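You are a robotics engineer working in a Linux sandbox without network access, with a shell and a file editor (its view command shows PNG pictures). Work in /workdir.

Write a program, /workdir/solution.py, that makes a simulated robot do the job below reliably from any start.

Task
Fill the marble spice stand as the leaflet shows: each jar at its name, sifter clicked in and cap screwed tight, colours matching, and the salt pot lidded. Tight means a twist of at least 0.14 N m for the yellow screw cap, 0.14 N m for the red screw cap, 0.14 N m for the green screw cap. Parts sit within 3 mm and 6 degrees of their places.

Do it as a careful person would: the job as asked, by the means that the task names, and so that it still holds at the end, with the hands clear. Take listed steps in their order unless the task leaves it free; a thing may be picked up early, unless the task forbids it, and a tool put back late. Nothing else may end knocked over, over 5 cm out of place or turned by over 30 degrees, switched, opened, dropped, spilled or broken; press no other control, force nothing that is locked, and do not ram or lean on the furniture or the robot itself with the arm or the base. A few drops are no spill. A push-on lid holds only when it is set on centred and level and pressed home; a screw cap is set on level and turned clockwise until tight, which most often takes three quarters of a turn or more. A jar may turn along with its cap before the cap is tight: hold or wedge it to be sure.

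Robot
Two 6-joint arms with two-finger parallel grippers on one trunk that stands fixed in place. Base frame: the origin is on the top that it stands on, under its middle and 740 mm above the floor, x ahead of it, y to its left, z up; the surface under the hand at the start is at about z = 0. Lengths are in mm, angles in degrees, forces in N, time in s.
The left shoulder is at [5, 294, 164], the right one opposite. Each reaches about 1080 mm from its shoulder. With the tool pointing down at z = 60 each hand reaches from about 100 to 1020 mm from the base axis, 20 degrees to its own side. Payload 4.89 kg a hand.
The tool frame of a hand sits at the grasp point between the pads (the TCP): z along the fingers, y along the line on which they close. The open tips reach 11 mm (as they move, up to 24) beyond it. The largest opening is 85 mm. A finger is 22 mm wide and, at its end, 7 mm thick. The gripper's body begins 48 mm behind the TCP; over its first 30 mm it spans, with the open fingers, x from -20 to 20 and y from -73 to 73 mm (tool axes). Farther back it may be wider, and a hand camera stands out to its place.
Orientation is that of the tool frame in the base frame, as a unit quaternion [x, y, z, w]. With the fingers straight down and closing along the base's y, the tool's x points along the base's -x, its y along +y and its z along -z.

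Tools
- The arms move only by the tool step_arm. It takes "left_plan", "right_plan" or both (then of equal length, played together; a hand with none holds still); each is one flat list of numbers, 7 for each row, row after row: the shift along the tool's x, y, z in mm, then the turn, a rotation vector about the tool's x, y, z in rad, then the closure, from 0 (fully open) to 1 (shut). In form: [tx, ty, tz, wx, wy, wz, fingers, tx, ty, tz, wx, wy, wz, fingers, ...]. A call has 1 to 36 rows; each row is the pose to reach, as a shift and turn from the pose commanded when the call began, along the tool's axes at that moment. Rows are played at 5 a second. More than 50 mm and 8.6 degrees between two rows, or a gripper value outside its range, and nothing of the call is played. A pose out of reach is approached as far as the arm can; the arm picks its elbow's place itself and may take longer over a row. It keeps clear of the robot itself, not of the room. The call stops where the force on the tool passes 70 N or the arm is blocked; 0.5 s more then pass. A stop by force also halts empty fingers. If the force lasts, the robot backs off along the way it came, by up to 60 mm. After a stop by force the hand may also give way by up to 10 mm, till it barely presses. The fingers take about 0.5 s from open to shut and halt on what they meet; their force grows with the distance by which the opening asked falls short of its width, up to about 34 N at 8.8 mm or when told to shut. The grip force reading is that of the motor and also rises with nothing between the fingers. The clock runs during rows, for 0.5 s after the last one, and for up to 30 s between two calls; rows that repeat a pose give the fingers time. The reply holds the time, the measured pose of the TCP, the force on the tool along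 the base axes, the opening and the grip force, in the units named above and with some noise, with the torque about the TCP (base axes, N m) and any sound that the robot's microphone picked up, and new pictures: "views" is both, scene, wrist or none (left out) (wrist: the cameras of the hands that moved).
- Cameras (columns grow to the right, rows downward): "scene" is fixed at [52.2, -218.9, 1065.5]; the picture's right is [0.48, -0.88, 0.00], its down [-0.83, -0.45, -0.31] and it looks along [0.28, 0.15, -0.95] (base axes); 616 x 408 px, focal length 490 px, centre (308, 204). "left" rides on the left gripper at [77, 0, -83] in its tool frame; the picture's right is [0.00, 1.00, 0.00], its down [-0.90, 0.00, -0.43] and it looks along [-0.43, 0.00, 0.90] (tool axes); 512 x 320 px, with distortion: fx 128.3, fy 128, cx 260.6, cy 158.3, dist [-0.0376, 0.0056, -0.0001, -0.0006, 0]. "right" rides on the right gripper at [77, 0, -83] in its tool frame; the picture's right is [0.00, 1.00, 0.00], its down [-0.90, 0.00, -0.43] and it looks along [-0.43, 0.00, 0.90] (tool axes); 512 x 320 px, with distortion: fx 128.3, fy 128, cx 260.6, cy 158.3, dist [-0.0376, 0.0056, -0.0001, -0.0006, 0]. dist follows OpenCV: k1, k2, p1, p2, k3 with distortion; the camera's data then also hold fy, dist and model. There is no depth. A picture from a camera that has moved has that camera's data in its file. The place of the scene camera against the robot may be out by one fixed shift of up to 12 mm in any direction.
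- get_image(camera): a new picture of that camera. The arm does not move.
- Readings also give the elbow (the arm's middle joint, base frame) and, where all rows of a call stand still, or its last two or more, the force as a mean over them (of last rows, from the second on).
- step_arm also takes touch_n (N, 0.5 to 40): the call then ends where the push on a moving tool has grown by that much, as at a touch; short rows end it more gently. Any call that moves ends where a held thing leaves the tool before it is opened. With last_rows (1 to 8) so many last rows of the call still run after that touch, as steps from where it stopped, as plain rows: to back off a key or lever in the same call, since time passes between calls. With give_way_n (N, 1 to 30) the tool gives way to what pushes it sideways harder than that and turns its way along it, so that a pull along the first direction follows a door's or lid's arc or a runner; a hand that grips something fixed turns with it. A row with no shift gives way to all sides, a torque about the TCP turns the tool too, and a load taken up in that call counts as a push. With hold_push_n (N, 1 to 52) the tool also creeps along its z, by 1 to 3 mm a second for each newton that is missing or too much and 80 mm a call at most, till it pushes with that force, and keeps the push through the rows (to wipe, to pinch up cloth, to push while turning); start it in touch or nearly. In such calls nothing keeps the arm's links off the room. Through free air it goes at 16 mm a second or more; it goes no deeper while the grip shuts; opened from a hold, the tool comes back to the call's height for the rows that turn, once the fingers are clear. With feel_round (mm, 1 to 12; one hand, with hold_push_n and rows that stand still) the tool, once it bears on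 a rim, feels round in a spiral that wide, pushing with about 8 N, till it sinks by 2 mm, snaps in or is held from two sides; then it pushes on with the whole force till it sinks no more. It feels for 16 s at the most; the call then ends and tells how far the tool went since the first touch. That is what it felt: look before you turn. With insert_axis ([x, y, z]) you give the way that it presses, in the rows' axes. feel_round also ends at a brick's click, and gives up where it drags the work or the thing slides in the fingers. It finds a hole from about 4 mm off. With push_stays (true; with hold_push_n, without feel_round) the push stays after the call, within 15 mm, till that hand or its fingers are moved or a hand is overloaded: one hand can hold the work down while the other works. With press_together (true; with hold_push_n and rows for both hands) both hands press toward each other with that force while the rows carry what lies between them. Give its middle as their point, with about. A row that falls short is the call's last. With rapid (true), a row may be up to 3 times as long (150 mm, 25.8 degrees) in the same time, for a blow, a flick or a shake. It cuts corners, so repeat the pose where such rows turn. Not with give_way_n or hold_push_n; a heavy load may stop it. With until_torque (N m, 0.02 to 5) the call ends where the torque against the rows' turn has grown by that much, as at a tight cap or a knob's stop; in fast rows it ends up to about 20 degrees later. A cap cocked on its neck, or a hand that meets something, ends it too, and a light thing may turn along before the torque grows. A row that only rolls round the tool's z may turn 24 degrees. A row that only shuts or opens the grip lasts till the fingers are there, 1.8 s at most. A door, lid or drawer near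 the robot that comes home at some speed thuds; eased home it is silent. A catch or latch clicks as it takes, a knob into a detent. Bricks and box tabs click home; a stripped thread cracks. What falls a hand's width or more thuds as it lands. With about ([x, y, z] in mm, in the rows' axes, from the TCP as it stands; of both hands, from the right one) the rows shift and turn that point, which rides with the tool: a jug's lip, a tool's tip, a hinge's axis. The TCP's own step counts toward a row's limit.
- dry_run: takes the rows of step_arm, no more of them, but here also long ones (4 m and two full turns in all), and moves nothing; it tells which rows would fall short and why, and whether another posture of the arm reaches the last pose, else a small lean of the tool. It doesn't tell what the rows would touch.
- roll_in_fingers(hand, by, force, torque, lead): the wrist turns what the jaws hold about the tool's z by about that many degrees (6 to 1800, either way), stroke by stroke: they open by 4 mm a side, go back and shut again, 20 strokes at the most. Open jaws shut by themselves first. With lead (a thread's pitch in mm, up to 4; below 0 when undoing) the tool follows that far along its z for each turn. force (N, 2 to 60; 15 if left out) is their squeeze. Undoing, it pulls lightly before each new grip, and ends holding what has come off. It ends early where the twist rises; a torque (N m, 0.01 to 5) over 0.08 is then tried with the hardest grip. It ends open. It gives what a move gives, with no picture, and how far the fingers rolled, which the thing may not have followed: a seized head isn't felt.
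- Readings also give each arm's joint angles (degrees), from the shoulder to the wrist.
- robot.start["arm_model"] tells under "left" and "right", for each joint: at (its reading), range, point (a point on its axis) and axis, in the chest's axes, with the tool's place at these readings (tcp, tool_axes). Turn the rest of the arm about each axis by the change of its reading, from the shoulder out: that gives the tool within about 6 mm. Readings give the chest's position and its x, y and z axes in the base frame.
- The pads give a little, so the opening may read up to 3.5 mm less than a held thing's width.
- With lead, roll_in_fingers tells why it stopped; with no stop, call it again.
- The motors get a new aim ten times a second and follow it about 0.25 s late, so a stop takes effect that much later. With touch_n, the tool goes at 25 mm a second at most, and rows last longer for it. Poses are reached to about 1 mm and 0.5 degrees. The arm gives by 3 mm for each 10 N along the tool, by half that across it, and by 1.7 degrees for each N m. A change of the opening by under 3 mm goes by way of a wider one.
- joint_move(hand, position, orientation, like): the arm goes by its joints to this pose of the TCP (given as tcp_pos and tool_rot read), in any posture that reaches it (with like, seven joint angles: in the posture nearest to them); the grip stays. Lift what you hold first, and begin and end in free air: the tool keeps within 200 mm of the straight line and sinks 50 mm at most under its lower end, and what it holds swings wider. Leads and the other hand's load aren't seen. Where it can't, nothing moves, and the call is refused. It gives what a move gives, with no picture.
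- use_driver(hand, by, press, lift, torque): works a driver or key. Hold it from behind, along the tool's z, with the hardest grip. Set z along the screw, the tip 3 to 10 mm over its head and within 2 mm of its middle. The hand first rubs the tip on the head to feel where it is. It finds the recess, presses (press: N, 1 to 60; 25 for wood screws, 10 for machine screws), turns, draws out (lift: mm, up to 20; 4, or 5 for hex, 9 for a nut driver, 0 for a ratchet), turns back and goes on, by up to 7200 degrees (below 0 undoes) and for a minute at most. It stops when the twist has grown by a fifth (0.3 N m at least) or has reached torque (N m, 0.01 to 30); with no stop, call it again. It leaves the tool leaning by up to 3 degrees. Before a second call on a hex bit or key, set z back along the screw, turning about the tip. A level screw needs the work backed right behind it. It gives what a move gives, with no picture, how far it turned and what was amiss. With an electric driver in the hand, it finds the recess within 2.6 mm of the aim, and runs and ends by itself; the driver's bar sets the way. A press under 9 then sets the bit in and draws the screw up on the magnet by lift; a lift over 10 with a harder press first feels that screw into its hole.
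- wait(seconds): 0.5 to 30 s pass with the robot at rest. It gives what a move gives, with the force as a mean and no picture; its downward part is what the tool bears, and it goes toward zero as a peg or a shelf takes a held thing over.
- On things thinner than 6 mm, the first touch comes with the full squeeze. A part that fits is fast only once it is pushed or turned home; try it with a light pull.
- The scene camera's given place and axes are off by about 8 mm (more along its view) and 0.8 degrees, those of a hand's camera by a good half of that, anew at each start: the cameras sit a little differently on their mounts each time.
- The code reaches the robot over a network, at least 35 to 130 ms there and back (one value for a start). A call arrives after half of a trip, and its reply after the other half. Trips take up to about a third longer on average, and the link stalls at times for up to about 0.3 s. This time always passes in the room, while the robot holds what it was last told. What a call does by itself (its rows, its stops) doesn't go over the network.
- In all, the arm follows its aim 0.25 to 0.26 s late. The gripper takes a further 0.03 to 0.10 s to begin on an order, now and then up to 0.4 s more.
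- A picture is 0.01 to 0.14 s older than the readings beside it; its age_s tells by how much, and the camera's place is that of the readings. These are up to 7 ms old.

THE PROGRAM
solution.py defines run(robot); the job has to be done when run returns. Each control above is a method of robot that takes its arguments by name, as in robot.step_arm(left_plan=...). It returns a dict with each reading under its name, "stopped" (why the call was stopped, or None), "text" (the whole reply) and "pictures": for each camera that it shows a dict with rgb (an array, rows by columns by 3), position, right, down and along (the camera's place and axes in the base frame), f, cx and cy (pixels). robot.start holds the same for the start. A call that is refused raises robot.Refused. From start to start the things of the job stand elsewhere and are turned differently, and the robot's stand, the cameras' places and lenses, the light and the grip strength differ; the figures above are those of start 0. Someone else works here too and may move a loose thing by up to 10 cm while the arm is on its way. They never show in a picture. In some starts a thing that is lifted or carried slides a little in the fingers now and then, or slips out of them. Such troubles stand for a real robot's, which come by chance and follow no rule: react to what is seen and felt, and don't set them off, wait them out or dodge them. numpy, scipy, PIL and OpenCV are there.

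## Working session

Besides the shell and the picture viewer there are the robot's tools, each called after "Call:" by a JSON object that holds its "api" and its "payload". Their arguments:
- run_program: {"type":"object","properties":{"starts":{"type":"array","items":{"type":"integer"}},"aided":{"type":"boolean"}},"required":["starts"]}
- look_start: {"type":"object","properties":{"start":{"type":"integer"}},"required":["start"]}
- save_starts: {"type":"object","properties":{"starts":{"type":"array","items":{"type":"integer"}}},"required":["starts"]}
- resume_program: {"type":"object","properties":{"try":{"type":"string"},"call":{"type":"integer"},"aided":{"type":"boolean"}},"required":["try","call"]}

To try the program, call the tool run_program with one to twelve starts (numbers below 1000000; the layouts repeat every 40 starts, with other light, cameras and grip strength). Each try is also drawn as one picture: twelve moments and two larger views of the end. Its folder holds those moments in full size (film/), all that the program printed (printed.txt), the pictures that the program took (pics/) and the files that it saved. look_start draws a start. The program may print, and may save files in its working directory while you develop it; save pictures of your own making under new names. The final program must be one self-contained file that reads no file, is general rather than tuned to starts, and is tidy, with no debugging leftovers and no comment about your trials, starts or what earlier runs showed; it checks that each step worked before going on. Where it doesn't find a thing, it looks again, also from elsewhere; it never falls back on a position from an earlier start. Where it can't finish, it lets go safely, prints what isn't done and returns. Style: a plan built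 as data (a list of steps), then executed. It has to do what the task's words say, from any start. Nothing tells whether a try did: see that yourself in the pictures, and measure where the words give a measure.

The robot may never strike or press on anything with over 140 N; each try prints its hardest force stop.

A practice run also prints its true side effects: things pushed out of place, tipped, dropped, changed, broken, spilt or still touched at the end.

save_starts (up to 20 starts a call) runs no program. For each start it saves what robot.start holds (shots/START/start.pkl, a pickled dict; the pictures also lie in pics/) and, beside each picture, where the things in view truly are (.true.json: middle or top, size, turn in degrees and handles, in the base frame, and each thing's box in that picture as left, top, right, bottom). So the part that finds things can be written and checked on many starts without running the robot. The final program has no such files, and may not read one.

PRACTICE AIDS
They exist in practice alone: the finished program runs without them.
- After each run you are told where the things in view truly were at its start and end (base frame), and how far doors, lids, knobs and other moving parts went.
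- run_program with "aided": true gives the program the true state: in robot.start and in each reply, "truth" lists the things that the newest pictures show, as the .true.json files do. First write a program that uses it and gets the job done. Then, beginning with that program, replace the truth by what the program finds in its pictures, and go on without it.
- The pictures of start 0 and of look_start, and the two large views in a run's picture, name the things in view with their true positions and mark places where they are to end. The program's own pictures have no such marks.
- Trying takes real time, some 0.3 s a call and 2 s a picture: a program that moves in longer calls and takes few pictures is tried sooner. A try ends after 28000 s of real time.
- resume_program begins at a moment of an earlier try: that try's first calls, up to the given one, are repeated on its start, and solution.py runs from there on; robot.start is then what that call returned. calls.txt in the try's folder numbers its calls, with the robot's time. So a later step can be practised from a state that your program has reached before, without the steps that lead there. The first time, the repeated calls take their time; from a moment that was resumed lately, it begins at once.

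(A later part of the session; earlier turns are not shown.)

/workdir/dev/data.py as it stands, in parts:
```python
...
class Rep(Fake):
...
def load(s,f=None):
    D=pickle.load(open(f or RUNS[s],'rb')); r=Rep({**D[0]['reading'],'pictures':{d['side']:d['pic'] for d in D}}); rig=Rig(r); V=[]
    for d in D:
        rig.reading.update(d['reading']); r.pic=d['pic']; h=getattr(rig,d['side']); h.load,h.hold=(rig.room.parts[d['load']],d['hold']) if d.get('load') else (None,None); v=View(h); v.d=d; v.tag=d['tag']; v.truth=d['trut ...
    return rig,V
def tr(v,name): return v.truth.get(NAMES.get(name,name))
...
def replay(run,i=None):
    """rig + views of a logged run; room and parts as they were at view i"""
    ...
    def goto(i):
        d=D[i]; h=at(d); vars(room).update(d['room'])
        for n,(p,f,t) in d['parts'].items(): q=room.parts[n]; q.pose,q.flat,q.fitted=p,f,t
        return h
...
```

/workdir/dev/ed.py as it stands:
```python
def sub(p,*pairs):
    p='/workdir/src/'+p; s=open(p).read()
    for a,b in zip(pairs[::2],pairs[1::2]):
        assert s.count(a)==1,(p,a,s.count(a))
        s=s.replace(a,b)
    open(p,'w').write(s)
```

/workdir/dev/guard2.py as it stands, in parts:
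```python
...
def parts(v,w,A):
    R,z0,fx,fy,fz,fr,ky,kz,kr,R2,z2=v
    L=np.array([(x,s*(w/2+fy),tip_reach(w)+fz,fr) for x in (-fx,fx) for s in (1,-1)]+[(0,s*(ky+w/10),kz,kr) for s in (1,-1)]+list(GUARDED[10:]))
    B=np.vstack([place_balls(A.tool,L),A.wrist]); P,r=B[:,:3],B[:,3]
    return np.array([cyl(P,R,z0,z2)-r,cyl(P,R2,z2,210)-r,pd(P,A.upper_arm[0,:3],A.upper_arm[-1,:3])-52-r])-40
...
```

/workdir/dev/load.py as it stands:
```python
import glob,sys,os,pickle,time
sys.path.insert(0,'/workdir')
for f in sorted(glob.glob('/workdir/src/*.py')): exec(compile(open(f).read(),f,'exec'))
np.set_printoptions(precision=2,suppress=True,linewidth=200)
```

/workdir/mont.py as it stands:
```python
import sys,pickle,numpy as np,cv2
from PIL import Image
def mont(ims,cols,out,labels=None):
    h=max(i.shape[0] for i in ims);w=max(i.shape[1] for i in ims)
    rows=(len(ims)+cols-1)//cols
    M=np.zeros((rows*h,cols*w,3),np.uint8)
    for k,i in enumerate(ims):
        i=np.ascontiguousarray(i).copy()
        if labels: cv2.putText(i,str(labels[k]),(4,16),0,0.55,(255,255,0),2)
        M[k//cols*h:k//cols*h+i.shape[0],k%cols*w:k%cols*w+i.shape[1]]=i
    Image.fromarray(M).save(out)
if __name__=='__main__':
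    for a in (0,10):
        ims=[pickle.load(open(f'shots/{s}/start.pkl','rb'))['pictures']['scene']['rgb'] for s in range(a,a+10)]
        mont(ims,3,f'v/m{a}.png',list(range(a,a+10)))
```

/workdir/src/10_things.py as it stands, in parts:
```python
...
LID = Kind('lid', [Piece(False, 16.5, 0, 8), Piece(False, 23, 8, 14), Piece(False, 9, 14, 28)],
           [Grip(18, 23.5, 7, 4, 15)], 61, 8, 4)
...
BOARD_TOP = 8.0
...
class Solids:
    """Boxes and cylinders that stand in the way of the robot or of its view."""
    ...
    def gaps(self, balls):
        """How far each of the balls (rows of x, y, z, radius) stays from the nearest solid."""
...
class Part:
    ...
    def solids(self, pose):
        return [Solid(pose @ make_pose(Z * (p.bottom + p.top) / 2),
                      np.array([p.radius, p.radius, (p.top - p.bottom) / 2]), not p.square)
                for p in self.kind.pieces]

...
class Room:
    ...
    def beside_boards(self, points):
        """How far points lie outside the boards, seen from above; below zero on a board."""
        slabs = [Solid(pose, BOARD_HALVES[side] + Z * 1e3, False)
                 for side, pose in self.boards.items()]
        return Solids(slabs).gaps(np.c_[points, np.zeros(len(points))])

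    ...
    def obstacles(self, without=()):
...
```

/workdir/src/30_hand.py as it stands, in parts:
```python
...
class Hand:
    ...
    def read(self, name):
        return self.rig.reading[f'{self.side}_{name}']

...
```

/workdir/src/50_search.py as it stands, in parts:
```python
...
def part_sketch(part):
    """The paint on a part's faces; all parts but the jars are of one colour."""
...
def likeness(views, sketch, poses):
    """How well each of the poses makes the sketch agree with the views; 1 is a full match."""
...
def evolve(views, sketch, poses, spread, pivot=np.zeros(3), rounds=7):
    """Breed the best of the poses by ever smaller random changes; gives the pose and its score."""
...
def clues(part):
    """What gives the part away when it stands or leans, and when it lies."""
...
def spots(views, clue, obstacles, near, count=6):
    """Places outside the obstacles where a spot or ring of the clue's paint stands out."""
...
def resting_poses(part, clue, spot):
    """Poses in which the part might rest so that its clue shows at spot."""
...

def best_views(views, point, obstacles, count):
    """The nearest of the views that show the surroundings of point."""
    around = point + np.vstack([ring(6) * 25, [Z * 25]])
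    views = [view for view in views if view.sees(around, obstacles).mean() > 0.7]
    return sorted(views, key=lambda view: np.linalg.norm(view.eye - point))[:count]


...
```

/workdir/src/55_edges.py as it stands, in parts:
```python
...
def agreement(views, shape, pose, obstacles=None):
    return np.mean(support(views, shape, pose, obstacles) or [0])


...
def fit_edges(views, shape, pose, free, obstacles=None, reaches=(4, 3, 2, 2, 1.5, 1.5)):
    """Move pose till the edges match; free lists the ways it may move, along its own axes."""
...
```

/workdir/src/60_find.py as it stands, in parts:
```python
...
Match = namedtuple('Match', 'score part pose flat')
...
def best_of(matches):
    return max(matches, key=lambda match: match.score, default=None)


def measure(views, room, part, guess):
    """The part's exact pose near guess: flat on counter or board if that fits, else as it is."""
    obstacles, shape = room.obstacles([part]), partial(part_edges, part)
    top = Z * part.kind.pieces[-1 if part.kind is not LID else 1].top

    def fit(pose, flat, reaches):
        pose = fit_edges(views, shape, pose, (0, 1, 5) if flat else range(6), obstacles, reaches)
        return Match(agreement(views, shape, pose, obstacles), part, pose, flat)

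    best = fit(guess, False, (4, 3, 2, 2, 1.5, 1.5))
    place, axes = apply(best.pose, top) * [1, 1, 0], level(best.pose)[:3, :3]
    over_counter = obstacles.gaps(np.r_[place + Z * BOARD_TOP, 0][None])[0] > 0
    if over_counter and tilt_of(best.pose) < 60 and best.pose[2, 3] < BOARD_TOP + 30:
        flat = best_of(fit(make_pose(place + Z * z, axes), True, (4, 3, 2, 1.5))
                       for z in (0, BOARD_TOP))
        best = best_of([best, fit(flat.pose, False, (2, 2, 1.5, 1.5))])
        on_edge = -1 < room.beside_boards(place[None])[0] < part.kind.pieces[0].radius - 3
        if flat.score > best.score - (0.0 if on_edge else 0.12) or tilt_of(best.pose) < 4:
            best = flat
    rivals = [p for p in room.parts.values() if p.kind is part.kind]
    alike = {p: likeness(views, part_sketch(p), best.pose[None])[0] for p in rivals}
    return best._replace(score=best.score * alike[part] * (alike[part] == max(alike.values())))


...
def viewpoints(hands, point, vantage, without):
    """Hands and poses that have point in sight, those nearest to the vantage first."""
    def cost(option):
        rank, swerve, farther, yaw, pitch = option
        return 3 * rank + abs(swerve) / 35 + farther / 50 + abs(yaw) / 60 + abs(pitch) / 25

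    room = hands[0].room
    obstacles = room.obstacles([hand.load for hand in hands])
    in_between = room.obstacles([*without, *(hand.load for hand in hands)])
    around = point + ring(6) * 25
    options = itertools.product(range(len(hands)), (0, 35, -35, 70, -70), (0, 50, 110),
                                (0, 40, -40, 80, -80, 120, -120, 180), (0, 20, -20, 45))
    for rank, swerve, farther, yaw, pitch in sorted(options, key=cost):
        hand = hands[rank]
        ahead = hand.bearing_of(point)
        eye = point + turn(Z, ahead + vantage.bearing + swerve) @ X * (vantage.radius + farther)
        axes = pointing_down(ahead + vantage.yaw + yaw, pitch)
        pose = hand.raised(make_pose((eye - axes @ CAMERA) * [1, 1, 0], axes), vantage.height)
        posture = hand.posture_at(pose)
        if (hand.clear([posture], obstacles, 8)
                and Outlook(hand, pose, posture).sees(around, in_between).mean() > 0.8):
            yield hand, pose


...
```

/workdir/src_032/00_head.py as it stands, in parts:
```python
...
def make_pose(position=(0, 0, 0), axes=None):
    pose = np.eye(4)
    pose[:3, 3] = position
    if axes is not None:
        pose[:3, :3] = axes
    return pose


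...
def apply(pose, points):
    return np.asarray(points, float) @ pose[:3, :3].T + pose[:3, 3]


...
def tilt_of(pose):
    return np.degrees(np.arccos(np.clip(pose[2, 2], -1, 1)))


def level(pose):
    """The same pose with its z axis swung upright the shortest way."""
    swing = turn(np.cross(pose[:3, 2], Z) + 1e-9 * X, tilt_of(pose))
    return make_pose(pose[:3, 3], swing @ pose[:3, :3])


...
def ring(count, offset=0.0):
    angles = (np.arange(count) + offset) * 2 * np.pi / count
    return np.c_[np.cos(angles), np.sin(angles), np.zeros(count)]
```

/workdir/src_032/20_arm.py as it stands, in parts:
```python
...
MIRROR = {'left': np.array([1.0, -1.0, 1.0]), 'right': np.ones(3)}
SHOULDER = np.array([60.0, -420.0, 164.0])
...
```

```bash
cd /workdir && cat /tmp/w.py; cat dev/data.py; cat dev/reg.sh; cat dev/ed.py; ls dev; ls runs | tail -30
```

```text
exec(open('dev/data.py').read())
np.set_printoptions(precision=1,suppress=True)
rig,V=replay('033_start52',58); room=rig.room; p=room.parts['turmeric jar']; t=tr(V[58],'turmeric jar'); print(t['centre'],t['tilt'],[(q.name,q.middle) for q in room.parts.values() if q.pose is not None and q.kind is JAR])
c=np.array(t['centre'])
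for a,b in ((50,53),(56,59),(65,89)):
    views=V[a:b]; ob=room.obstacles([p])
    for clue in clues(p):
        for s in spots(views,clue,ob,None):
            shown=best_views(views,s,ob,5)
            if np.linalg.norm((s-c)[:2])<50:
                print(a,clue.paint,s,len(shown))
                if len(shown)>=2:
                    pose,score=evolve(shown,part_sketch(p),resting_poses(p,clue,s),(4,4,4,8,8,8),Z*clue.anchor); m=measure(shown,room,p,pose)
                    print('   ',round(score,2),round(m.score,2),apply(m.pose,Z*44)-c,tilt_of(m.pose),support(shown,partial(part_edges,p),m.pose,ob),{q.name:likeness(shown,part_sketch(q),m.pose[None]) for q in room.parts.values() if q.kind is JAR})
mont([crop(v,c,r=50,z=3) for v in V[50:59]+best_views(V[65:89],c+Z*40,None,3)],6,'v/a.png')
exec(open('/workdir/dev/load.py').read()); exec(open('/workdir/dev/fake.py').read())
from mont import mont
RUNS={int(f.split('start')[1].split('/')[0]):f for f in sorted(glob.glob('/workdir/runs/01[13]_*/data.pkl'))}
class Rep(Fake):
    def get_image(s,camera): return {'pictures':{camera:s.pic}}
def load(s,f=None):
    D=pickle.load(open(f or RUNS[s],'rb')); r=Rep({**D[0]['reading'],'pictures':{d['side']:d['pic'] for d in D}}); rig=Rig(r); V=[]
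    for d in D:
        rig.reading.update(d['reading']); r.pic=d['pic']; h=getattr(rig,d['side']); h.load,h.hold=(rig.room.parts[d['load']],d['hold']) if d.get('load') else (None,None); v=View(h); v.d=d; v.tag=d['tag']; v.truth=d['truth']; V.append(v)
    return rig,V
def tr(v,name): return v.truth.get(NAMES.get(name,name))
def crop(v,p,r=40,z=3,draw=None):
    u=v.pixels(np.array(p,float)); M=np.array([[z,0,z*(r-u[0])],[0,z,z*(r-u[1])]])
    im=cv2.warpAffine(np.clip(v.rgb,0,255).astype(np.uint8),M,(int(2*r*z),int(2*r*z)),flags=cv2.INTER_CUBIC)
    for pts,c in draw or []:
        for q in pts: cv2.circle(im,tuple(int(x*8) for x in M@[*q,1]),8,c,-1,shift=3)
    return im
def loadc(s):
    rig,V=load(s); M=pickle.load(open('/workdir/dev/mounts.pkl','rb'))
    for h in rig.hands: h.mount[:]=M[s,h.side]
    return rig,V
def samp(v,P):
    m=v.pixels(P).astype(np.float32); return cv2.remap(v.rgb,m,None,cv2.INTER_CUBIC)
def tpose(v,n):
    r=Room(); room_from_truth(r,v.truth); return r.parts[n].pose
def setup(s):
    rig,V=loadc(s); W=[v for v in V if v.tag=='survey']; room=rig.room; T=V[-1].truth
    room_from_truth(room,T); room.left_wall=search_wall(W,1,range(540,900,5),range(150,550,20))
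    room.boards={side:make_pose((*T[n]['centre'][:2],0),turn(Z,T[n]['yaw']+90)) for side,n in (('left','beige jar board'),('right','grey cap board'))}
    return rig,V,W
def replay(run,i=None):
    """rig + views of a logged run; room and parts as they were at view i"""
    D=pickle.load(open(f'/workdir/runs/{run}/data.pkl','rb'))
    for d in D: d['pic']['rgb']=cv2.imdecode(d['pic']['rgb'],1)
    r=Rep({**D[0]['reading'],'pictures':{d['side']:d['pic'] for d in D}}); rig=Rig(r); V=[]; room=rig.room
    def at(d):
        rig.reading.update(d['reading']); r.st.update(d['reading']); r.pic=d['pic']; h=getattr(rig,d['side'])
        for g in rig.hands: g.width=g.opening=min(g.read('grip_width'),85); g.load=None
        h.load,h.hold=(room.parts[d['load']],d['hold']) if d.get('load') else (None,None); h.grip=d["grip"] and (Grip(*d["grip"]) if len(d["grip"])==5 else Grip(*d["grip"][:3],4*(d["grip"][2]<10),d["grip"][3])); return h
    for d in D:
        h=at(d); v=View(h); v.d=d; v.tag=d['tag']; v.truth=d['truth']; V.append(v)
    for h in rig.hands: h.mount[:]=[d['mount'] for d in D if d['side']==h.side][-1]
    def goto(i):
        d=D[i]; h=at(d); vars(room).update(d['room'])
        for n,(p,f,t) in d['parts'].items(): q=room.parts[n]; q.pose,q.flat,q.fitted=p,f,t
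        return h
    rig.goto=goto
    if i is not None: goto(i)
    return rig,V
def show(v,p,pose,r=28,z=5,shape=None,ob=None):
    shape=shape or partial(part_edges,p); e=shape(apply(inverse(pose),v.eye)); P=apply(pose,e.points); P=P[v.sees(P,ob)]
    s=sight(v,shape,pose,2.5,ob); d=[(v.pixels(P),(255,0,255))] if len(P) else []
    if s: d.append((s.pixels,(0,255,255)))
    return crop(v,apply(pose,Z*(p.height/2 if p else 40)),r=r,z=z,draw=d)
export OMP_NUM_THREADS=1 OPENBLAS_NUM_THREADS=1; cd /workdir; python3 dev/reg.py 0 $1 "${2:-01[5-9]_*}" & python3 dev/reg.py 1 $1 "${2:-01[5-9]_*}"; wait
def sub(p,*pairs):
    p='/workdir/src/'+p; s=open(p).read()
    for a,b in zip(pairs[::2],pairs[1::2]):
        assert s.count(a)==1,(p,a,s.count(a))
        s=s.replace(a,b)
    open(p,'w').write(s)
boards.py
cal.py
d1.py
d2.py
d3.py
data.py
dry.py
e1.py
e2.py
e3.py
e4.py
e5.py
e6.py
ed.py
fake.py
feas.py
forty.sh
guard.py
guard2.py
hold.py
hooks.py
hues.py
hues2.py
jars.py
kin0.py
load.py
log.py
lying.pkl
mounts.pkl
moves.py
near.py
near2.py
rand.py
rand2.py
reg.py
reg.sh
regshow.py
state.py
t1.py
two.sh
under.py
unused.py
vis0.py
x1.py
x2.py
x3.py
x5.py
xbase.py
027_start0
028_start27
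028_start3
028_start30
029_start0
029_start13
029_start4
029_start8
030_start13
031_start13
032_start32
032_start33
032_start34
032_start36
032_start39
032_start47
032_start48
032_start59
032_start62
032_start69
032_start70
032_start77
033_start40
033_start44
033_start45
033_start49
033_start52
033_start56
033_start60
033_start64
```

```bash
cd /workdir && cat dev/reg.py dev/regshow.py dev/hooks.py dev/log.py mk.sh lg.sh; cat dev/x5.py
```

```text
# offline regression over logged looks: python3 dev/reg.py <half 0/1> <out> [run glob]
exec(open('/workdir/dev/data.py').read())
half=int(sys.argv[1]); pat=sys.argv[3] if len(sys.argv)>3 else '01[5-9]_*'
runs=sorted(f.split('/')[-2] for f in glob.glob(f'/workdir/runs/{pat}/data.pkl'))[half::2]
out=[]
def rec(kind,run,i,views,room,m,chosen):
    p=m.part; t=tr(views[-1],p.name) or next((tr(v,p.name) for v in V if tr(v,p.name)),None)
    if not t: return
    ob=room.obstacles([p]); sup=support(views,partial(part_edges,p),m.pose,ob) or [0]
    out.append(dict(kind=kind,run=run,i=i,name=p.name,err=apply(m.pose,Z*p.height/2)-t['centre'],tilt=tilt_of(m.pose),ttilt=t['tilt'],flat=m.flat,score=m.score,sup=sup,like=likeness(views,part_sketch(p),m.pose[None])[0],chosen=chosen,pose=m.pose))
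for run in runs:
    rig,V=replay(run); room=rig.room
    if not any('inspect' in v.tag for v in V): continue
    groups=[]
    for i,v in enumerate(V):
        if v.tag.endswith('inspect'):
            if groups and groups[-1][-1]==i-1 and len(groups[-1])<3: groups[-1].append(i)
            else: groups.append([i])
    for g in groups:
        rig.goto(g[0]); views=[V[i] for i in g]
        if len(views)<2: continue
        part=room.parts[V[g[0]].d['part']] if V[g[0]].d.get('part') else next(p for p in room.parts.values() if not p.fitted)
        if part.pose is None: continue
        ms=[measure(views,room,part,part.pose),*candidates(views,room,part,part.middle)]; b=best_of(ms)
        for m in ms: rec('inspect',run,g[0],views,room,m,m is b)
    W=[v for v in V if v.tag.startswith('get_bearings')]; rig.goto(len(W)); W=W[-20:] if 'survey' in W[0].tag else W[-16:]
    for p in room.parts.values(): p.pose=None; p.fitted=False
    for p in room.parts.values():
        ms=candidates(W,room,p); b=best_of(ms)
        for m in ms: rec('survey',run,0,best_views(W,apply(m.pose,Z*p.height/2),room.obstacles(),5) or W,room,m,m is b)
        if not ms: print(run,p.name,'no candidate')
pickle.dump(out,open(f'/tmp/{sys.argv[2]}{half}.pkl','wb'))
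import pickle,sys,numpy as np,collections
np.set_printoptions(precision=1,suppress=True,linewidth=200)
O=sum((pickle.load(open(f'/tmp/{sys.argv[1]}{h}.pkl','rb')) for h in (0,1)),[])
def line(o): return f"{o['kind'][:4]} {o['run']} v{o['i']} {o['name']} err {o['err']} tilt {o['tilt']:.0f}/{o['ttilt']} flat {int(o['flat'])} score {o['score']:.2f} sup {np.mean(o['sup']):.2f} min {min(o['sup']):.2f} like {o['like']:.2f}"
for kind,tol in (('inspect',1.6),('survey',6)):
    C=[o for o in O if o['kind']==kind and o['chosen']]
    print(kind,len(C),'chosen')
    for o in C:
        if np.linalg.norm(o['err'])>tol or abs(o['tilt']-o['ttilt'])>tol*3 or o['score']<(0.45 if kind=='inspect' else 0.25): print('  ',line(o))
    F=sorted([o for o in O if o['kind']==kind and np.linalg.norm(o['err'])>20],key=lambda o:-o['score'])
    print(' best false:'); [print('  ',line(o)) for o in F[:int(sys.argv[2]) if len(sys.argv)>2 else 6]]
    K=collections.defaultdict(list)
    for o in C:
        if np.linalg.norm(o['err'])<tol*2: K[o['name']].append((o['score'],np.mean(o['sup']),o['like']))
    for k,a in K.items(): print('    ',k,len(a),' | '.join(' '.join(f'{x:.2f}' for x in np.percentile(c,[0,50])) for c in np.array(a).T))
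_wrap('get_bearings', lambda r,rig: _serr()+''.join(f'\n        {p.name}: {None if p.pose is None else p.middle} flat {p.flat} {_err(p,p.pose)}' for p in rig.room.parts.values()))
_wrap('attempt', None, lambda rig,skill,p: '=========== '+p.name)
_wrap('survey')
_wrap('inspect', lambda r,rig,p: f'{r} {p.middle} flat {p.flat} {_err(p,p.pose)}')
_wrap('search_around', None, lambda rig,p: p.name)
_wrap('search_everywhere', None, lambda rig,p: p.name)
_wrap('find_stand', None, lambda *a: '')
_wrap('take', lambda r,p,g: f'done w {g.hand.width}', lambda p,g: f'{g.hand.side} grip {g.grip.width} open {g.opening} lean {180-tilt_of(g.hold):.0f} tooltilt {180-tilt_of(g.pose):.0f} yaw {yaw_of(g.pose):.0f}')
_wrap('track_part', lambda r,v,room,p,pose,*a,**k: f'{p.name} agreed {r[1]:.2f} moved {r[0][:3,3]-pose[:3,3]} {_err(p,r[0])}')
_wrap('track_stand', lambda r,*a,**k: f'{r} {_serr()}')
_wrap('check_hold', lambda r,h,v: f'{_err(h.load,v.tool@h.hold)} gripz {inverse(h.hold)[2,3]:.1f}')
_wrap('set_down', None, lambda h,*a: '')
_wrap('release', lambda r,h,*a: f'{h.pose[:3,3]}')
_wrap('press', lambda r,*a: f'{r}')
_wrap('locate_stand', lambda r,*a: f'{r} {_serr()}')
_wrap('adopt', lambda r,m: f'{m.part.name} score {m.score:.2f} {m.part.middle} {_err(m.part,m.pose)}' if 'review' in _G.stack or 'search_around' in _G.stack else None)
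_wrap('review')
_wrap('look_at_seat')
_wrap('set_on')
_wrap('draw_out', None, lambda rig,p: p.name)


# ---- development hooks: log only, never change what the program does
import pickle, time, traceback, functools
np.set_printoptions(precision=1, suppress=True, linewidth=200)
_N = {'turmeric jar':'square turmeric jar','paprika jar':'square paprika jar','parsley jar':'square parsley jar','yellow cap':'yellow screw cap','red cap':'red screw cap','green cap':'green screw cap'}
class _G: part=None; rig=None; T={}; D=[]; depth=0; stack=[]; f=None; calls=0; fresh=set()
def _log(*a):
    _G.f.write(f'{_G.rig.reading["t"]:6.1f} #{_G.calls:<4}' + '  '*_G.depth + ' '.join(str(x) for x in a) + '\n'); _G.f.flush()
def _err(part, pose):
    t=_G.T.get(_N.get(part.name,part.name))
    if not t or pose is None: return ''
    m=apply(pose,Z*part.height/2); s=f'err {m-t["centre"]} tilt {tilt_of(pose):.1f}/{t["tilt"]}'
    if part.kind is JAR and t['tilt']<10: s+=f' dyaw {wrapped(heading(pose[:3,0])-t["yaw"],90):.1f}'
    return s+('' if t['name'] in _G.fresh else ' (old)')
def _serr():
    t=_G.T.get('marble spice stand'); s=_G.rig.room.stand
    return f'stand err {s[:2,3]-t["centre"][:2]} {wrapped(heading(s[:3,0])-t["yaw"]):.1f}' if t and s is not None else ''
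_call=Rig.call
def _c(self, control, **k):
    _G.rig=self; _G.calls+=1
    r=_call(self, control, **k)
    if r.get('truth'):
        _G.fresh={t['name'] for t in r['truth']}
        for t in r['truth']: _G.T[t['name']]=t
    txt=r.get('text','')
    heard=[l for l in txt.split('\n') if 'heard' in l and 'nothing' not in l]
    heard+=['LEANT '+a for a in r if 'leant' in a]
    opts={a:b for a,b in k.items() if 'plan' not in a and a!='camera'}
    heard+=[l[:260] for l in txt.split('\n') if 'short' in l and control=='step_arm']
    if r.get('stopped') or heard or control not in ('step_arm','get_image') or set(opts)-{'touch_n'}:
        side=k.get('hand') or ('left' if 'left_plan' in k else 'right')
        st=str(r.get('stopped')); st='touch' if 'changed by as much as was asked' in st else st[:200]
        _log('>',side[0],' '.join(f'{a}={b}' for a,b in opts.items() if a!='hand'),'|',st,*heard,np.array(r[side+'_tcp_pos']),'F',np.array(r[side+'_contact_force']),'w',r[side+'_grip_width'],{a:b for a,b in r.items() if not a.startswith(("left","right","chest","stopped")) and a not in('text','pictures','truth','t','stopped','heard')} or '')
    return r
Rig.call=_c
_vinit=View.__init__
def _v(self, hand):
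    _vinit(self, hand); rig=hand.rig; room=rig.room; self.index=len(_G.D)
    pic=dict(rig.reading['pictures'][hand.side]); pic['rgb']=cv2.imencode('.png',np.asarray(pic['rgb']))[1]
    _G.D.append(dict(part=_G.part,tag='/'.join(_G.stack),side=hand.side,reading={k:v for k,v in rig.reading.items() if k not in('pictures','arm_model','text','truth')},pic=pic,truth=dict(_G.T),
        load=hand.load and hand.load.name,hold=hand.hold,grip=hand.grip and tuple(hand.grip),mount=hand.mount.copy(),call=_G.calls,
        room=dict(stand=room.stand,leaflet=room.leaflet,dish=room.dish,boards=dict(room.boards),left_wall=room.left_wall,back_wall=room.back_wall,play=dict(room.play)),parts={n:(p.pose,p.flat,p.fitted) for n,p in room.parts.items()}))
View.__init__=_v
def _wrap(name, after=None, before=None):
    if name not in globals(): return
    f=globals()[name]
    @functools.wraps(f)
    def g(*a, **k):
        if name=='attempt': _G.part=a[2].name
        if before: _log(name, before(*a, **k)); _G.depth+=1
        _G.stack.append(name); t0=time.process_time()
        try: r=f(*a, **k)
        except Trouble as e:
            if not getattr(e,'seen',0): e.seen=1; _log('TROUBLE in',name,':',e,*[f"{h.side[0]} {h.pose[:3,3]} F {np.array(h.read('contact_force'))} w {h.width}" for h in _G.rig.hands])
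            raise
        finally: _G.stack.pop(); _G.depth-=bool(before)
        msg=after and after(r, *a, **k)
        if msg: _log(name, f'v{len(_G.D)-1}', msg)
        return r
    globals()[name]=g
exec(_HOOKS)
_run=run
def run(robot):
    _G.f=open('log.txt','w')
    try: _run(robot)
    except Exception: traceback.print_exc(); _G.f.write(traceback.format_exc())
    finally:
        _log('END cpu',round(time.process_time()),'views',len(_G.D)); pickle.dump(_G.D,open('data.pkl','wb'))
# dev build with logging hooks
cd /workdir; { cat src/*.py; echo; echo "_HOOKS=r'''"; cat dev/hooks.py; echo "'''"; cat dev/log.py; [ -n "$1" ] && cat $1; } > solution.py; python3 -c "import ast;ast.parse(open('solution.py').read())"
# lg.sh run from-pattern lines
sed -E 's/stopped in row [0-9]+ \([a-z]+ hand\): the force on the tool changed by as much as was asked[^[]*/touch /; s/\{"(left|right).*//' runs/$1/log.txt | awk -v p="$2" 'f||$0~p{f=1;print}' | head -${3:-40} | cut -c1-${4:-220}


# ---- experiment: drop the load at random moments while it is carried
_c5=Rig.call; _G.rnd=None; _G.drops=0
def _drop_call(self, control, **k):
    hand=next((h for h in self.hands if h.load and f'{h.side}_plan' in k),None)
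    if hand and _G.drops<6 and not k.get('hold_push_n') and not k.get('touch_n'):
        _G.rnd=_G.rnd or np.random.default_rng(int(1000*abs(self.room.stand[0,3])))
        key=f'{hand.side}_plan'; rows=np.reshape(k[key],(-1,7)).copy()
        for i,row in enumerate(rows[:-3]):
            pose=hand.pose@make_pose(row[:3],Rotation.from_rotvec(row[3:6]).as_matrix())
            if hand.underside(pose)>60 and _G.rnd.random()<0.02:
                _G.drops+=1; rows=rows[:i+3]; rows[i:,6]=1-(hand.grip.width+8)/85
                _c5(self,control,**{key:[float(x) for x in rows.ravel()]})
                r=_c5(self,control,**{key:[0,0,0,0,0,0,1.0]*2}); r['stopped']='injected'
                _log('INJECTED',hand.load.name,'at',pose[:3,3],'stand',self.room.stand[:2,3]); return r
    return _c5(self, control, **k)
Rig.call=_drop_call
```

```bash
cd /workdir && cat > /tmp/w.py <<'EOF'
exec(open('dev/data.py').read())
np.set_printoptions(precision=2,suppress=True)
rig,V=replay('033_start52',58); room=rig.room; p=room.parts['turmeric jar']; t=tr(V[58],'turmeric jar'); print(t['centre'],t['tilt'])
c=np.array(t['centre'])
for a,b in ((56,59),(65,89)):
    views=V[a:b]; ob=room.obstacles([p])
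    for clue in clues(p):
        for s in spots(views,clue,ob,None):
            shown=best_views(views,s,ob,5)
            if np.linalg.norm((s-c)[:2])<50 and len(shown)>=2:
                    pose,score=evolve(shown,part_sketch(p),resting_poses(p,clue,s),(4,4,4,8,8,8),Z*clue.anchor)
                    shape=partial(part_edges,p)
                    def rep(n,q): print('    ',n,apply(q,Z*44)-c,round(tilt_of(q),1),'agree',round(agreement(shown,shape,q,ob),2),'like',likeness(shown,part_sketch(p),q[None]))
                    print(a,clue.paint,s)
                    rep('evolve',pose)
                    f=fit_edges(shown,shape,pose,range(6),ob); rep('free',f)
                    place,axes=apply(f,Z*88)*[1,1,0],level(f)[:3,:3]
                    for z in (0,8):
                        g=fit_edges(shown,shape,make_pose(place+Z*z,axes),(0,1,5),ob,(4,3,2,1.5)); rep('flat',g)
                        rep(' freed',fit_edges(shown,shape,g,range(6),ob,(2,2,1.5,1.5)))
                    print('   edge',room.beside_boards(place[None]),room.beside_boards(f[None,:3,3]))
EOF
python3 /tmp/w.py
```

```text
[215.0, 281.0, 49.0] 11
56 pale [208. 280.  88.]
     evolve [-3.29  1.63  1.09] 7.4 agree 0.56 like [0.52]
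     free [0.12 0.93 1.35] 12.2 agree 0.56 like [0.48]
     flat [-9.24  0.71 -5.  ] 0.0 agree 0.49 like [0.39]
      freed [-6.26 -0.08 -1.84] 3.9 agree 0.54 like [0.42]
     flat [-6.94  0.2   3.  ] 0.0 agree 0.52 like [0.33]
      freed [-7.06  0.21  0.25] 0.3 agree 0.54 like [0.37]
   edge [29.13] [10.48]
56 ochre [216. 288.  35.]
     evolve [ -8.89 -13.62 -14.87] 93.7 agree 0.17 like [0.16]
     free [ -8.27 -10.17 -14.85] 98.0 agree 0.28 like [0.14]
     flat [-31.42 -41.39  -5.  ] 0.0 agree 0.11 like [0.04]
      freed [-30.56 -43.16  -6.81] 2.7 agree 0.07 like [0.04]
     flat [-31.53 -38.89   3.  ] 0.0 agree 0.08 like [0.02]
      freed [-29.61 -39.3    0.03] 1.1 agree 0.06 like [0.03]
   edge [57.26] [-0.77]
65 pale [208. 280.  88.]
     evolve [ 0.02  0.43 -0.26] 10.4 agree 0.59 like [0.81]
     free [ 0.04 -0.79 -0.09] 11.3 agree 0.62 like [0.78]
     flat [-7.91  0.94 -5.  ] 0.0 agree 0.4 like [0.58]
      freed [-0.25 -0.69 -0.31] 10.9 agree 0.63 like [0.78]
     flat [-7.73 -0.66  3.  ] 0.0 agree 0.5 like [0.32]
      freed [-7.56  1.26  0.92] 1.8 agree 0.54 like [0.42]
   edge [28.43] [11.34]
65 ochre [220. 288.  35.]
     evolve [ -4.62   0.45 -18.62] 98.0 agree 0.14 like [0.2]
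     free [ -1.01   1.91 -15.06] 106.8 agree 0.27 like [0.17]
     flat [-30.39 -22.94  -5.  ] 0.0 agree 0.1 like [0.12]
      freed [-27.04 -21.89  -5.27] 4.5 agree 0.12 like [0.13]
     flat [-32.46 -22.51   3.  ] 0.0 agree 0.1 like [0.05]
      freed [-33.49 -22.52   1.09] 2.0 agree 0.1 like [0.06]
   edge [56.06] [-14.2]
```

```bash
cd /workdir && cat > dev/flat.py <<'EOF'
# flat-vs-free statistics over logged inspects: python3 dev/flat.py <half>
exec(open('/workdir/dev/data.py').read())
half=int(sys.argv[1])
runs=sorted(f.split('/')[-2] for p in ('017_*','023_*','032_*','033_*') for f in glob.glob(f'/workdir/runs/{p}/data.pkl'))[half::2]
out=[]
for run in runs:
    rig,V=replay(run); room=rig.room
    groups=[]
    for i,v in enumerate(V):
        if v.tag.endswith('inspect'):
            if groups and groups[-1][-1]==i-1 and len(groups[-1])<3: groups[-1].append(i)
            else: groups.append([i])
    for g in groups:
        rig.goto(g[0]); views=[V[i] for i in g]
        if len(views)<2 or not V[g[0]].d.get('part'): continue
        part=room.parts[V[g[0]].d['part']]
        if part.pose is None: continue
        t=tr(views[-1],part.name)
        if not t or np.linalg.norm(part.middle-t['centre'])>12: continue
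        obstacles, shape = room.obstacles([part]), partial(part_edges, part)
        top = Z * part.kind.pieces[-1 if part.kind is not LID else 1].top
        def fit(pose, flat, reaches):
            pose = fit_edges(views, shape, pose, (0, 1, 5) if flat else range(6), obstacles, reaches)
            return Match(agreement(views, shape, pose, obstacles), part, pose, flat)
        best = fit(part.pose, False, (4, 3, 2, 2, 1.5, 1.5))
        place, axes = apply(best.pose, top) * [1, 1, 0], level(best.pose)[:3, :3]
        if tilt_of(best.pose)>60: continue
        flats=[fit(make_pose(place + Z * z, axes), True, (4, 3, 2, 1.5)) for z in (0, BOARD_TOP)]
        flat=best_of(flats)
        best = best_of([best, fit(flat.pose, False, (2, 2, 1.5, 1.5))])
        L=lambda m: likeness(views,part_sketch(part),m.pose[None])[0]
        out.append(dict(run=run,i=g[0],name=part.name,ttilt=t['tilt'],tilt=tilt_of(best.pose),free=(best.score,L(best)),flat=(flat.score,L(flat)),top=room.beside_boards(place[None])[0],foot=room.beside_boards(best.pose[None,:3,3])[0],
           ferr=np.linalg.norm(apply(flat.pose,Z*part.height/2)-t['centre'])))
    del V
pickle.dump(out,open(f'/tmp/flat{half}.pkl','wb'))
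EOF
export OMP_NUM_THREADS=1 OPENBLAS_NUM_THREADS=1; time (python3 dev/flat.py 0 & python3 dev/flat.py 1; wait)
python3 - <<'EOF'
import pickle,numpy as np
O=sum((pickle.load(open(f'/tmp/flat{h}.pkl','rb')) for h in (0,1)),[])
print(len(O))
def line(o): return f"{o['run']} v{o['i']} {o['name']} tilt {o['tilt']:.1f}/{o['ttilt']} free {o['free'][0]:.2f} {o['free'][1]:.2f} flat {o['flat'][0]:.2f} {o['flat'][1]:.2f} top {o['top']:.0f} foot {o['foot']:.0f} ferr {o['ferr']:.1f}"
F=[o for o in O if o['ttilt']<2]; T=[o for o in O if o['ttilt']>=2]
print('truly flat',len(F),'with free tilt>4:')
for o in F:
    if o['tilt']>4: print('  ',line(o))
print('likeness ratio flat/free',np.percentile([o['flat'][1]/o['free'][1] for o in F],[0,1,5,50]))
print('truly tilted',len(T))
for o in sorted(T,key=lambda o:o['free'][0]-o['flat'][0])[:22]: print('  ',line(o))
EOF
```

```text
465
truly flat 443 with free tilt>4:
   023_start24 v62 yellow sifter tilt 5.8/0 free 0.96 0.89 flat 0.98 0.88 top 175 foot 176 ferr 0.8
likeness ratio flat/free [-2.57995023  0.97627443  0.98909039  0.99999659]
truly tilted 22
   033_start45 v54 yellow sifter tilt 3.0/2 free 0.99 0.90 flat 0.99 0.89 top 14 foot 13 ferr 1.2
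   023_start24 v51 red sifter tilt 35.9/38 free 0.85 0.93 flat 0.65 0.78 top 6 foot 0 ferr 3.3
   033_start56 v123 yellow cap tilt 13.2/13 free 0.88 0.92 flat 0.64 0.75 top 17 foot 12 ferr 5.1
   032_start77 v86 yellow cap tilt 14.7/14 free 0.93 0.89 flat 0.66 0.72 top 14 foot 9 ferr 5.2
   032_start48 v52 yellow sifter tilt 20.7/22 free 0.92 0.95 flat 0.65 0.85 top 10 foot 6 ferr 3.7
   023_start23 v46 red sifter tilt 26.9/28 free 0.92 0.96 flat 0.63 0.82 top 11 foot 6 ferr 3.0
   032_start34 v51 red sifter tilt 14.8/20 free 0.96 0.91 flat 0.66 0.76 top 12 foot 10 ferr 4.6
   033_start40 v87 green sifter tilt 18.2/21 free 0.94 0.97 flat 0.63 0.81 top 15 foot 12 ferr 4.9
   023_start28 v63 red sifter tilt 27.6/28 free 0.93 0.95 flat 0.59 0.74 top 7 foot 2 ferr 4.3
   032_start48 v63 green sifter tilt 22.2/23 free 0.96 0.98 flat 0.61 0.82 top 12 foot 8 ferr 3.5
   032_start62 v92 salt pot tilt 11.5/12 free 0.94 0.79 flat 0.59 0.70 top 30 foot 19 ferr 7.2
   023_start25 v84 yellow cap tilt 13.9/16 free 0.98 0.93 flat 0.62 0.91 top 3 foot -1 ferr 3.0
   032_start62 v104 salt pot lid tilt 20.7/19 free 0.93 0.94 flat 0.56 0.84 top 11 foot 6 ferr 4.4
   032_start33 v90 yellow cap tilt 18.5/19 free 0.97 0.93 flat 0.59 0.69 top 8 foot 1 ferr 6.5
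   032_start70 v92 salt pot tilt 12.6/14 free 0.89 0.81 flat 0.51 0.68 top 28 foot 16 ferr 7.2
   023_start31 v74 yellow cap tilt 18.3/19 free 0.96 0.91 flat 0.57 0.66 top 9 foot 2 ferr 6.3
   023_start25 v108 salt pot lid tilt 23.2/22 free 1.00 0.72 flat 0.60 0.63 top 9 foot 3 ferr 3.1
   033_start52 v158 turmeric jar tilt 10.4/11 free 0.78 0.81 flat 0.35 0.42 top 28 foot 12 ferr 8.5
   033_start45 v136 salt pot lid tilt 20.6/19 free 0.99 0.97 flat 0.54 0.77 top 17 foot 12 ferr 4.0
   023_start18 v32 turmeric jar tilt 11.7/12 free 0.89 0.89 flat 0.41 0.51 top 41 foot 25 ferr 9.1
   033_start44 v20 parsley jar tilt 11.5/12 free 0.89 0.88 flat 0.40 0.68 top 41 foot 24 ferr 9.5
   033_start56 v20 parsley jar tilt 12.6/12 free 0.85 0.90 flat 0.29 0.48 top 40 foot 24 ferr 8.9
real	2m6.754s
user	3m45.356s
sys	0m18.237s
```

```bash
cd /workdir && cp -r src src_033 && python3 - <<'EOF'
exec(open('dev/ed.py').read())
sub('60_find.py','''    def fit(pose, flat, reaches):
        pose = fit_edges(views, shape, pose, (0, 1, 5) if flat else range(6), obstacles, reaches)
        return Match(agreement(views, shape, pose, obstacles), part, pose, flat)
''','''    def alike(rival, pose):
        return likeness(views, part_sketch(rival), pose[None])[0]

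    def fit(pose, flat, reaches):
        pose = fit_edges(views, shape, pose, (0, 1, 5) if flat else range(6), obstacles, reaches)
        return Match(agreement(views, shape, pose, obstacles) * alike(part, pose), part, pose, flat)
''','''        on_edge = -1 < room.beside_boards(place[None])[0] < part.kind.pieces[0].radius - 3
        if flat.score > best.score - (0.0 if on_edge else 0.12) or tilt_of(best.pose) < 4:
            best = flat
    rivals = [p for p in room.parts.values() if p.kind is part.kind]
    alike = {p: likeness(views, part_sketch(p), best.pose[None])[0] for p in rivals}
    return best._replace(score=best.score * alike[part] * (alike[part] == max(alike.values())))
''','''        if flat.score > 0.9 * best.score or tilt_of(best.pose) < 4:
            best = flat
    rivals = [p for p in room.parts.values() if p.kind is part.kind]
    likest = max(rivals, key=lambda rival: alike(rival, best.pose))
    return best if likest is part else best._replace(score=0.0)
''','''    around = point + ring(6) * 25
    options''','''    around = surroundings(point, in_between)
    options''')
sub('50_search.py','''def best_views(views, point, obstacles, count):
    """The nearest of the views that show the surroundings of point."""
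    around = point + np.vstack([ring(6) * 25, [Z * 25]])
''','''def surroundings(point, obstacles):
    """A point above this one, and those around it that lie outside the obstacles."""
    around = point + ring(6) * 25
    return np.vstack([point + Z * 25, around[obstacles.gaps(np.c_[around, np.zeros(6)]) > 2]])


def best_views(views, point, obstacles, count):
    """The nearest of the views that show the surroundings of point."""
    around = surroundings(point, obstacles)
''')
EOF
grep -n "best_views\|surroundings" src/*.py; sh lg.sh 033_start64 'INJECTED' 70 200
```

```text
src/50_search.py:177:def surroundings(point, obstacles):
src/50_search.py:183:def best_views(views, point, obstacles, count):
src/50_search.py:184:    """The nearest of the views that show the surroundings of point."""
src/50_search.py:185:    around = surroundings(point, obstacles)
src/60_find.py:66:            shown = best_views(views, spot, obstacles, 5)
src/60_find.py:104:    around = surroundings(point, in_between)
src/60_find.py:188:        shown = best_views(views, part.middle, room.obstacles([part]), 3)
 184.0 #91      INJECTED parsley jar at [342.4 432.5 201.5] stand [228.6  55.4]
 184.0 #91      TROUBLE in set_down : the parsley jar has left the fingers l [322.7 421.  203.4] F [ 0.  -0.1  0.1] w 0.1 r [ 441.  -421.3  300.5] F [-0.5 -0.1 -0.2] w 85.0
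 187.5 #92  attempt =========== parsley jar
 193.4 #98    inspect v35 False [301.9 381.3  39.8] flat False err [ 217.9 -201.7   17.8] tilt 81.2/90 (old)
 200.0 #104   inspect v38 False [301.9 381.3  39.8] flat False err [ 217.9 -201.7   17.8] tilt 81.2/90 (old)
 200.0 #104   search_around parsley jar
 208.0 #110     adopt v41 parsley jar score 0.81 [ 82.9 582.7  22.5] err [-1.1 -0.3  0.5] tilt 89.2/90
 240.6 #111   > l  | None LEANT the left upper arm leant on something, up to 55 N [212.3 597.9 148.3] F [-0.6  0.6  0.3] w 0.1 {'the left upper arm leant on something, up to 55 N': '', 'hardest press 
 243.1 #113   > l  | None LEANT the left upper arm leant on something, up to 44 N [165.  621.  145.3] F [ 0.6 -0.1  0.5] w 0.1 {'the left upper arm leant on something, up to 44 N': '', 'hardest press 
 243.1 #114   inspect v43 True [ 85.1 582.3  25.2] flat False err [ 1.1 -0.7  3.2] tilt 90.9/90
 243.1 #114   take left grip 36 open 60 lean 90 tooltilt 15 yaw -180
 253.7 #118     track_part v44 parsley jar agreed 0.68 moved [-1.1  0.5 -2.5] err [ 0.  -0.2  0.7] tilt 90.9/90
 259.6 #122   take v44 done w 35.6
 261.6 #123   > l  | None LEANT the left upper arm leant on something, up to 15 N [ 38.9 597.8 163.4] F [-4.1 10.8 -3.5] w 36.4 {'the left upper arm leant on something, up to 15 N': '', 'hardest press
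 261.6 #123   set_down 
 261.6 #124     check_hold v45 err [ 3.1  1.  21.9] tilt 90.3/62 gripz 86.0
 261.6 #124     TROUBLE in set_down : there is no clear way for the left hand l [ 38.9 597.8 163.4] F [-4.1 10.8 -3.5] w 36.4 r [ 441.  -421.3  300.5] F [ 0.9 -0.2 -0.7] w 85.0
 265.3 #125   > l  | None LEANT the left upper arm leant on something, up to 14 N [ 38.2 598.4 167.7] F [-8.9 12.7 -1.2] w 36.4 {'the left upper arm leant on something, up to 14 N': '', 'hardest press
 265.3 #125   set_down 
 265.3 #126     check_hold v46 err [ 4.3  0.8 23.9] tilt 89.9/59 gripz 86.0
 265.3 #126     TROUBLE in set_down : there is no clear way for the left hand l [ 38.2 598.4 167.7] F [-8.9 12.7 -1.2] w 36.4 r [ 441.  -421.3  300.5] F [-0.1  0.2  0.1] w 85.0
 269.2 #127   > l  | None LEANT the left upper arm leant on something, up to 14 N [ 38.2 598.4 167.8] F [-7.7 12.4 -1.6] w 36.4 {'the left upper arm leant on something, up to 14 N': '', 'hardest press
 269.2 #127   set_down 
 269.2 #128     check_hold v47 err [ 4.4  0.8 24.1] tilt 90.0/59 gripz 86.0
 269.2 #128     TROUBLE in set_down : there is no clear way for the left hand l [ 38.2 598.4 167.8] F [-7.7 12.4 -1.6] w 36.4 r [ 441.  -421.3  300.5] F [-0.9 -1.4  0.6] w 85.0
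 273.1 #129   > l  | None LEANT the left upper arm leant on something, up to 14 N [ 38.3 598.4 167.9] F [-8.2 12.2 -1.3] w 36.4 {'the left upper arm leant on something, up to 14 N': '', 'hardest press
 274.3 #130   > l touch_n=3 | touch LEANT the left upper arm leant on something, up to 14 N [ 38.4 598.4 166.6] F [-0.6  1.7  0.4] w 36.4 {'the left upper arm leant on something, up to 14 N': '', 'har
 275.7 #131   > l  | None heard: thud [ 38.4 598.4 166.5] F [ 0.4 -1.   1. ] w 52.1 {'hardest press of base, trunk or arm so far': '54 N'}
 275.7 #131   release v47 [ 38.4 598.4 166.5]
 286.0 #134 attempt =========== turmeric jar
 291.8 #140   inspect v50 False [262.7 407.3  30.4] flat False err [-0.3  0.3  0.4] tilt 90.0/90
 299.4 #146   inspect v53 True [262.4 407.2  30.2] flat False err [-0.6  0.2  0.2] tilt 90.1/90
 299.4 #146   take left grip 44 open 68 lean 50 tooltilt 40 yaw -97
 311.6 #150     track_part v54 turmeric jar agreed 0.61 moved [ 0.2 -0.  -0.6] err [-0.3  0.1 -0.4] tilt 90.1/90
 320.1 #156   take v54 done w 44.1
 322.2 #157   > l  | None LEANT the left upper arm leant on something, up to 28 N [271.7 466.3 149.5] F [ 11.1   6.6 -11.1] w 44.1 {'the left upper arm leant on something, up to 28 N': '', 'hardest pr
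 322.2 #157   set_down 
 322.2 #158     check_hold v55 err [ 0.1 -3.4  6.6] tilt 88.4/50 gripz 61.0
 327.3 #159     > l  | None LEANT the left upper arm leant on something, up to 16 N [322.9 313.3 187.4] F [ 0.5  0.2 -0.6] w 44.1 {'the left upper arm leant on something, up to 16 N': '', 'hardest pre
 334.8 #161     > l touch_n=3 | touch [328.2 315.9  68. ] F [0.5 0.7 0.7] w 44.1 {'hardest press of base, trunk or arm so far': '54 N'}
 336.2 #162     release v55 [328.2 315.9  67.9]
 344.7 #169   inspect v58 True [337.9 313.2  29.6] flat False err [-0.1  0.2 -0.4] tilt 89.7/90
 344.7 #169   take left grip 44 open 68 lean 50 tooltilt 40 yaw -26
 353.3 #173     track_part v59 turmeric jar agreed 0.63 moved [-0.6  0.3 -0.6] err [-0.7  0.6 -1. ] tilt 89.7/90
 363.1 #180   take v59 done w 43.9
 365.3 #181   set_down 
 365.3 #182     check_hold v60 err [ 0.1 -0.3  0.1] tilt 89.6/90 gripz 60.6
 368.6 #183     > l  | None heard: thud [366.6 329.2 153.6] F [-0.8 -0.6  0.5] w 52.2 {'hardest press of base, trunk or arm so far': '54 N'}
 369.9 #184     INJECTED turmeric jar at [371.6 321.3 149. ] stand [228.6  55.4]
 369.9 #184     TROUBLE in set_down : the turmeric jar has left the fingers l [366.6 329.2 153.5] F [ 0.3 -0.1 -0.6] w 0.2 r [ 441.  -421.3  300.5] F [-0.4  0.3  0.1] w 85.0
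 372.3 #185 attempt =========== turmeric jar
 377.9 #191   inspect v63 False [359.6 336.   56.5] flat False err [   7.6 -177.    30.5] tilt 43.6/90
 384.7 #197   inspect v66 False [359.6 336.   56.5] flat False err [   7.6 -177.    30.5] tilt 43.6/90
 384.7 #197   search_around turmeric jar
 392.6 #203     adopt v69 turmeric jar score 0.78 [352.1 513.7  26. ] err [0.1 0.7 0. ] tilt 88.8/90
 401.2 #209   inspect v72 True [352.3 513.7  26. ] flat False err [0.3 0.7 0. ] tilt 89.8/90
 401.2 #209   take left grip 44 open 68 lean 70 tooltilt 23 yaw -143
 417.9 #214     track_part v73 turmeric jar agreed 0.68 moved [ 0.3 -0.4  0.3] err [0.6 0.3 0.4] tilt 89.8/90
 426.2 #220   take v73 done w 44.1
 428.2 #221   set_down 
 428.2 #222     check_hold v74 err [ 1.1  0.4 -0.4] tilt 89.8/90 gripz 58.0
 447.1 #226     > l touch_n=3 | touch [336.  313.2  70.8] F [-0.2 -0.8 -0.3] w 44.1 {'hardest press of base, trunk or arm so far': '54 N'}
 448.5 #227     release v74 [336.  313.2  70.7]
 459.2 #234   inspect v77 True [341.5 323.5  52. ] flat True err [-0.5  0.5 -0. ] tilt 0.0/0 dyaw -0.2
 459.2 #234   take left grip 44 open 68 lean 0 tooltilt 0 yaw 60
 467.8 #238     track_part v78 turmeric jar agreed 0.91 moved [ 0.1 -0.2 -0. ] err [-0.4  0.3 -0. ] tilt 0.0/0 dyaw 0.6
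 474.6 #242   take v78 done w 44.1
 476.9 #244   check_hold v79 err [0.2 0.2 0.2] tilt 0.2/0 dyaw -0.4 gripz 62.7
 483.0 #246   track_stand v80 True stand err [-0.   0.3] 0.2
 483.0 #246   check_hold v80 err [-0.1  0.2 -0.4] tilt 0.4/0 dyaw 0.2 gripz 62.7
```

```bash
cd /workdir && cat > /tmp/w.py <<'EOF'
exec(open('dev/data.py').read())
np.set_printoptions(precision=1,suppress=True)
rig,V=replay('033_start64',41); room=rig.room; p=room.parts['turmeric jar']
for i in (30,35,38,39,40,41,42,43,44): 
    t=tr(V[i],'turmeric jar'); print(i,V[i].side,V[i].tag,t['centre'],t['tilt'],t['yaw'],V[i].d['reading']['left_joint angles'],V[i].d['reading']['left_tcp_pos'])
print(p.middle,p.flat)
S=Solids(p.solids(p.pose))
for off in (98,118,138,158):
    d=[S.gaps(np.r_[(SHOULDER+off*np.array([-np.sin(a),np.cos(a),0]))*MIRROR['left'],0][None])[0] for a in np.radians(np.arange(0,-120,-2))]
    print(off,min(d))
EOF
python3 /tmp/w.py; grep -n -i "leant" runs/0*/log.txt | grep -v 033_start64 | cut -c1-170 | head -20; grep -l -i "leant" runs/*/printed.txt runs/*/calls.txt 2>/dev/null | head
```

```text
30 left attempt/set_on/inspect [237.0, 339.0, 52.0] 0 84.0 [-27.1, -23.3, 0.0, 138.3, 114.9, 90.4, -24.7] [375.8, 433.1, 146.6]
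35 left attempt/set_on/inspect [237.0, 339.0, 52.0] 0 84.0 [-24.2, -40.6, 0.0, 145.4, 104.9, 90.0, -33.6] [299.8, 380.9, 144.1]
38 left attempt/set_on/inspect [237.0, 339.0, 52.0] 0 84.0 [-25.0, -40.9, 0.0, 145.2, 104.3, 89.9, -34.3] [299.1, 383.3, 146.2]
39 left attempt/set_on/search_around [237.0, 339.0, 52.0] 0 84.0 [-41.3, -43.9, 0.0, 131.6, 87.8, 90.0, -95.3] [296.7, 449.3, 243.8]
40 left attempt/set_on/search_around [237.0, 339.0, 52.0] 0 84.0 [-27.8, -47.1, 0.0, 129.3, 82.1, 90.1, -36.5] [278.9, 384.3, 264.5]
41 left attempt/set_on/search_around [237.0, 339.0, 52.0] 0 84.0 [-9.3, -43.7, 0.0, 131.4, 87.6, 89.8, 26.3] [276.7, 318.7, 244.4]
42 left attempt/set_on/inspect [256.0, 376.0, 56.0] 22 87.0 [-72.6, -23.9, 0.0, 135.9, 94.6, 99.9, -29.0] [212.3, 597.9, 148.3]
43 left attempt/set_on/inspect [263.0, 407.0, 30.0] 90 -94.0 [-98.8, -45.0, 0.0, 146.3, 101.0, 89.9, -17.1] [165.0, 621.0, 145.3]
44 left attempt/set_on/take [263.0, 407.0, 30.0] 90 -94.0 [-128.6, -36.1, 0.0, 152.0, 103.7, 98.7, 52.5] [42.9, 597.7, 81.4]
[237.1 339.4  52. ] True
98 103.88282575309928
118 89.72555820981367
138 78.16406743068877
158 70.48640232911603
runs/029_start8/log.txt:20: 154.3 #67  > r  | stopped in row 3 (right hand): the arm was blocked (hand on something outside); the commanded pose is now the measured one [
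runs/029_start8/log.txt:22: 155.2 #68  > r  | stopped in row 2 (right hand): the arm was blocked (hand on something outside); the commanded pose is now the measured one [
runs/029_start8/log.txt:23: 156.2 #69  > r  | stopped in row 2 (right hand): the arm was blocked (hand on something outside); the commanded pose is now the measured one [
runs/029_start8/log.txt:24: 157.2 #70  > r  | stopped in row 2 (right hand): the arm was blocked (hand on something outside); the commanded pose is now the measured one [
```

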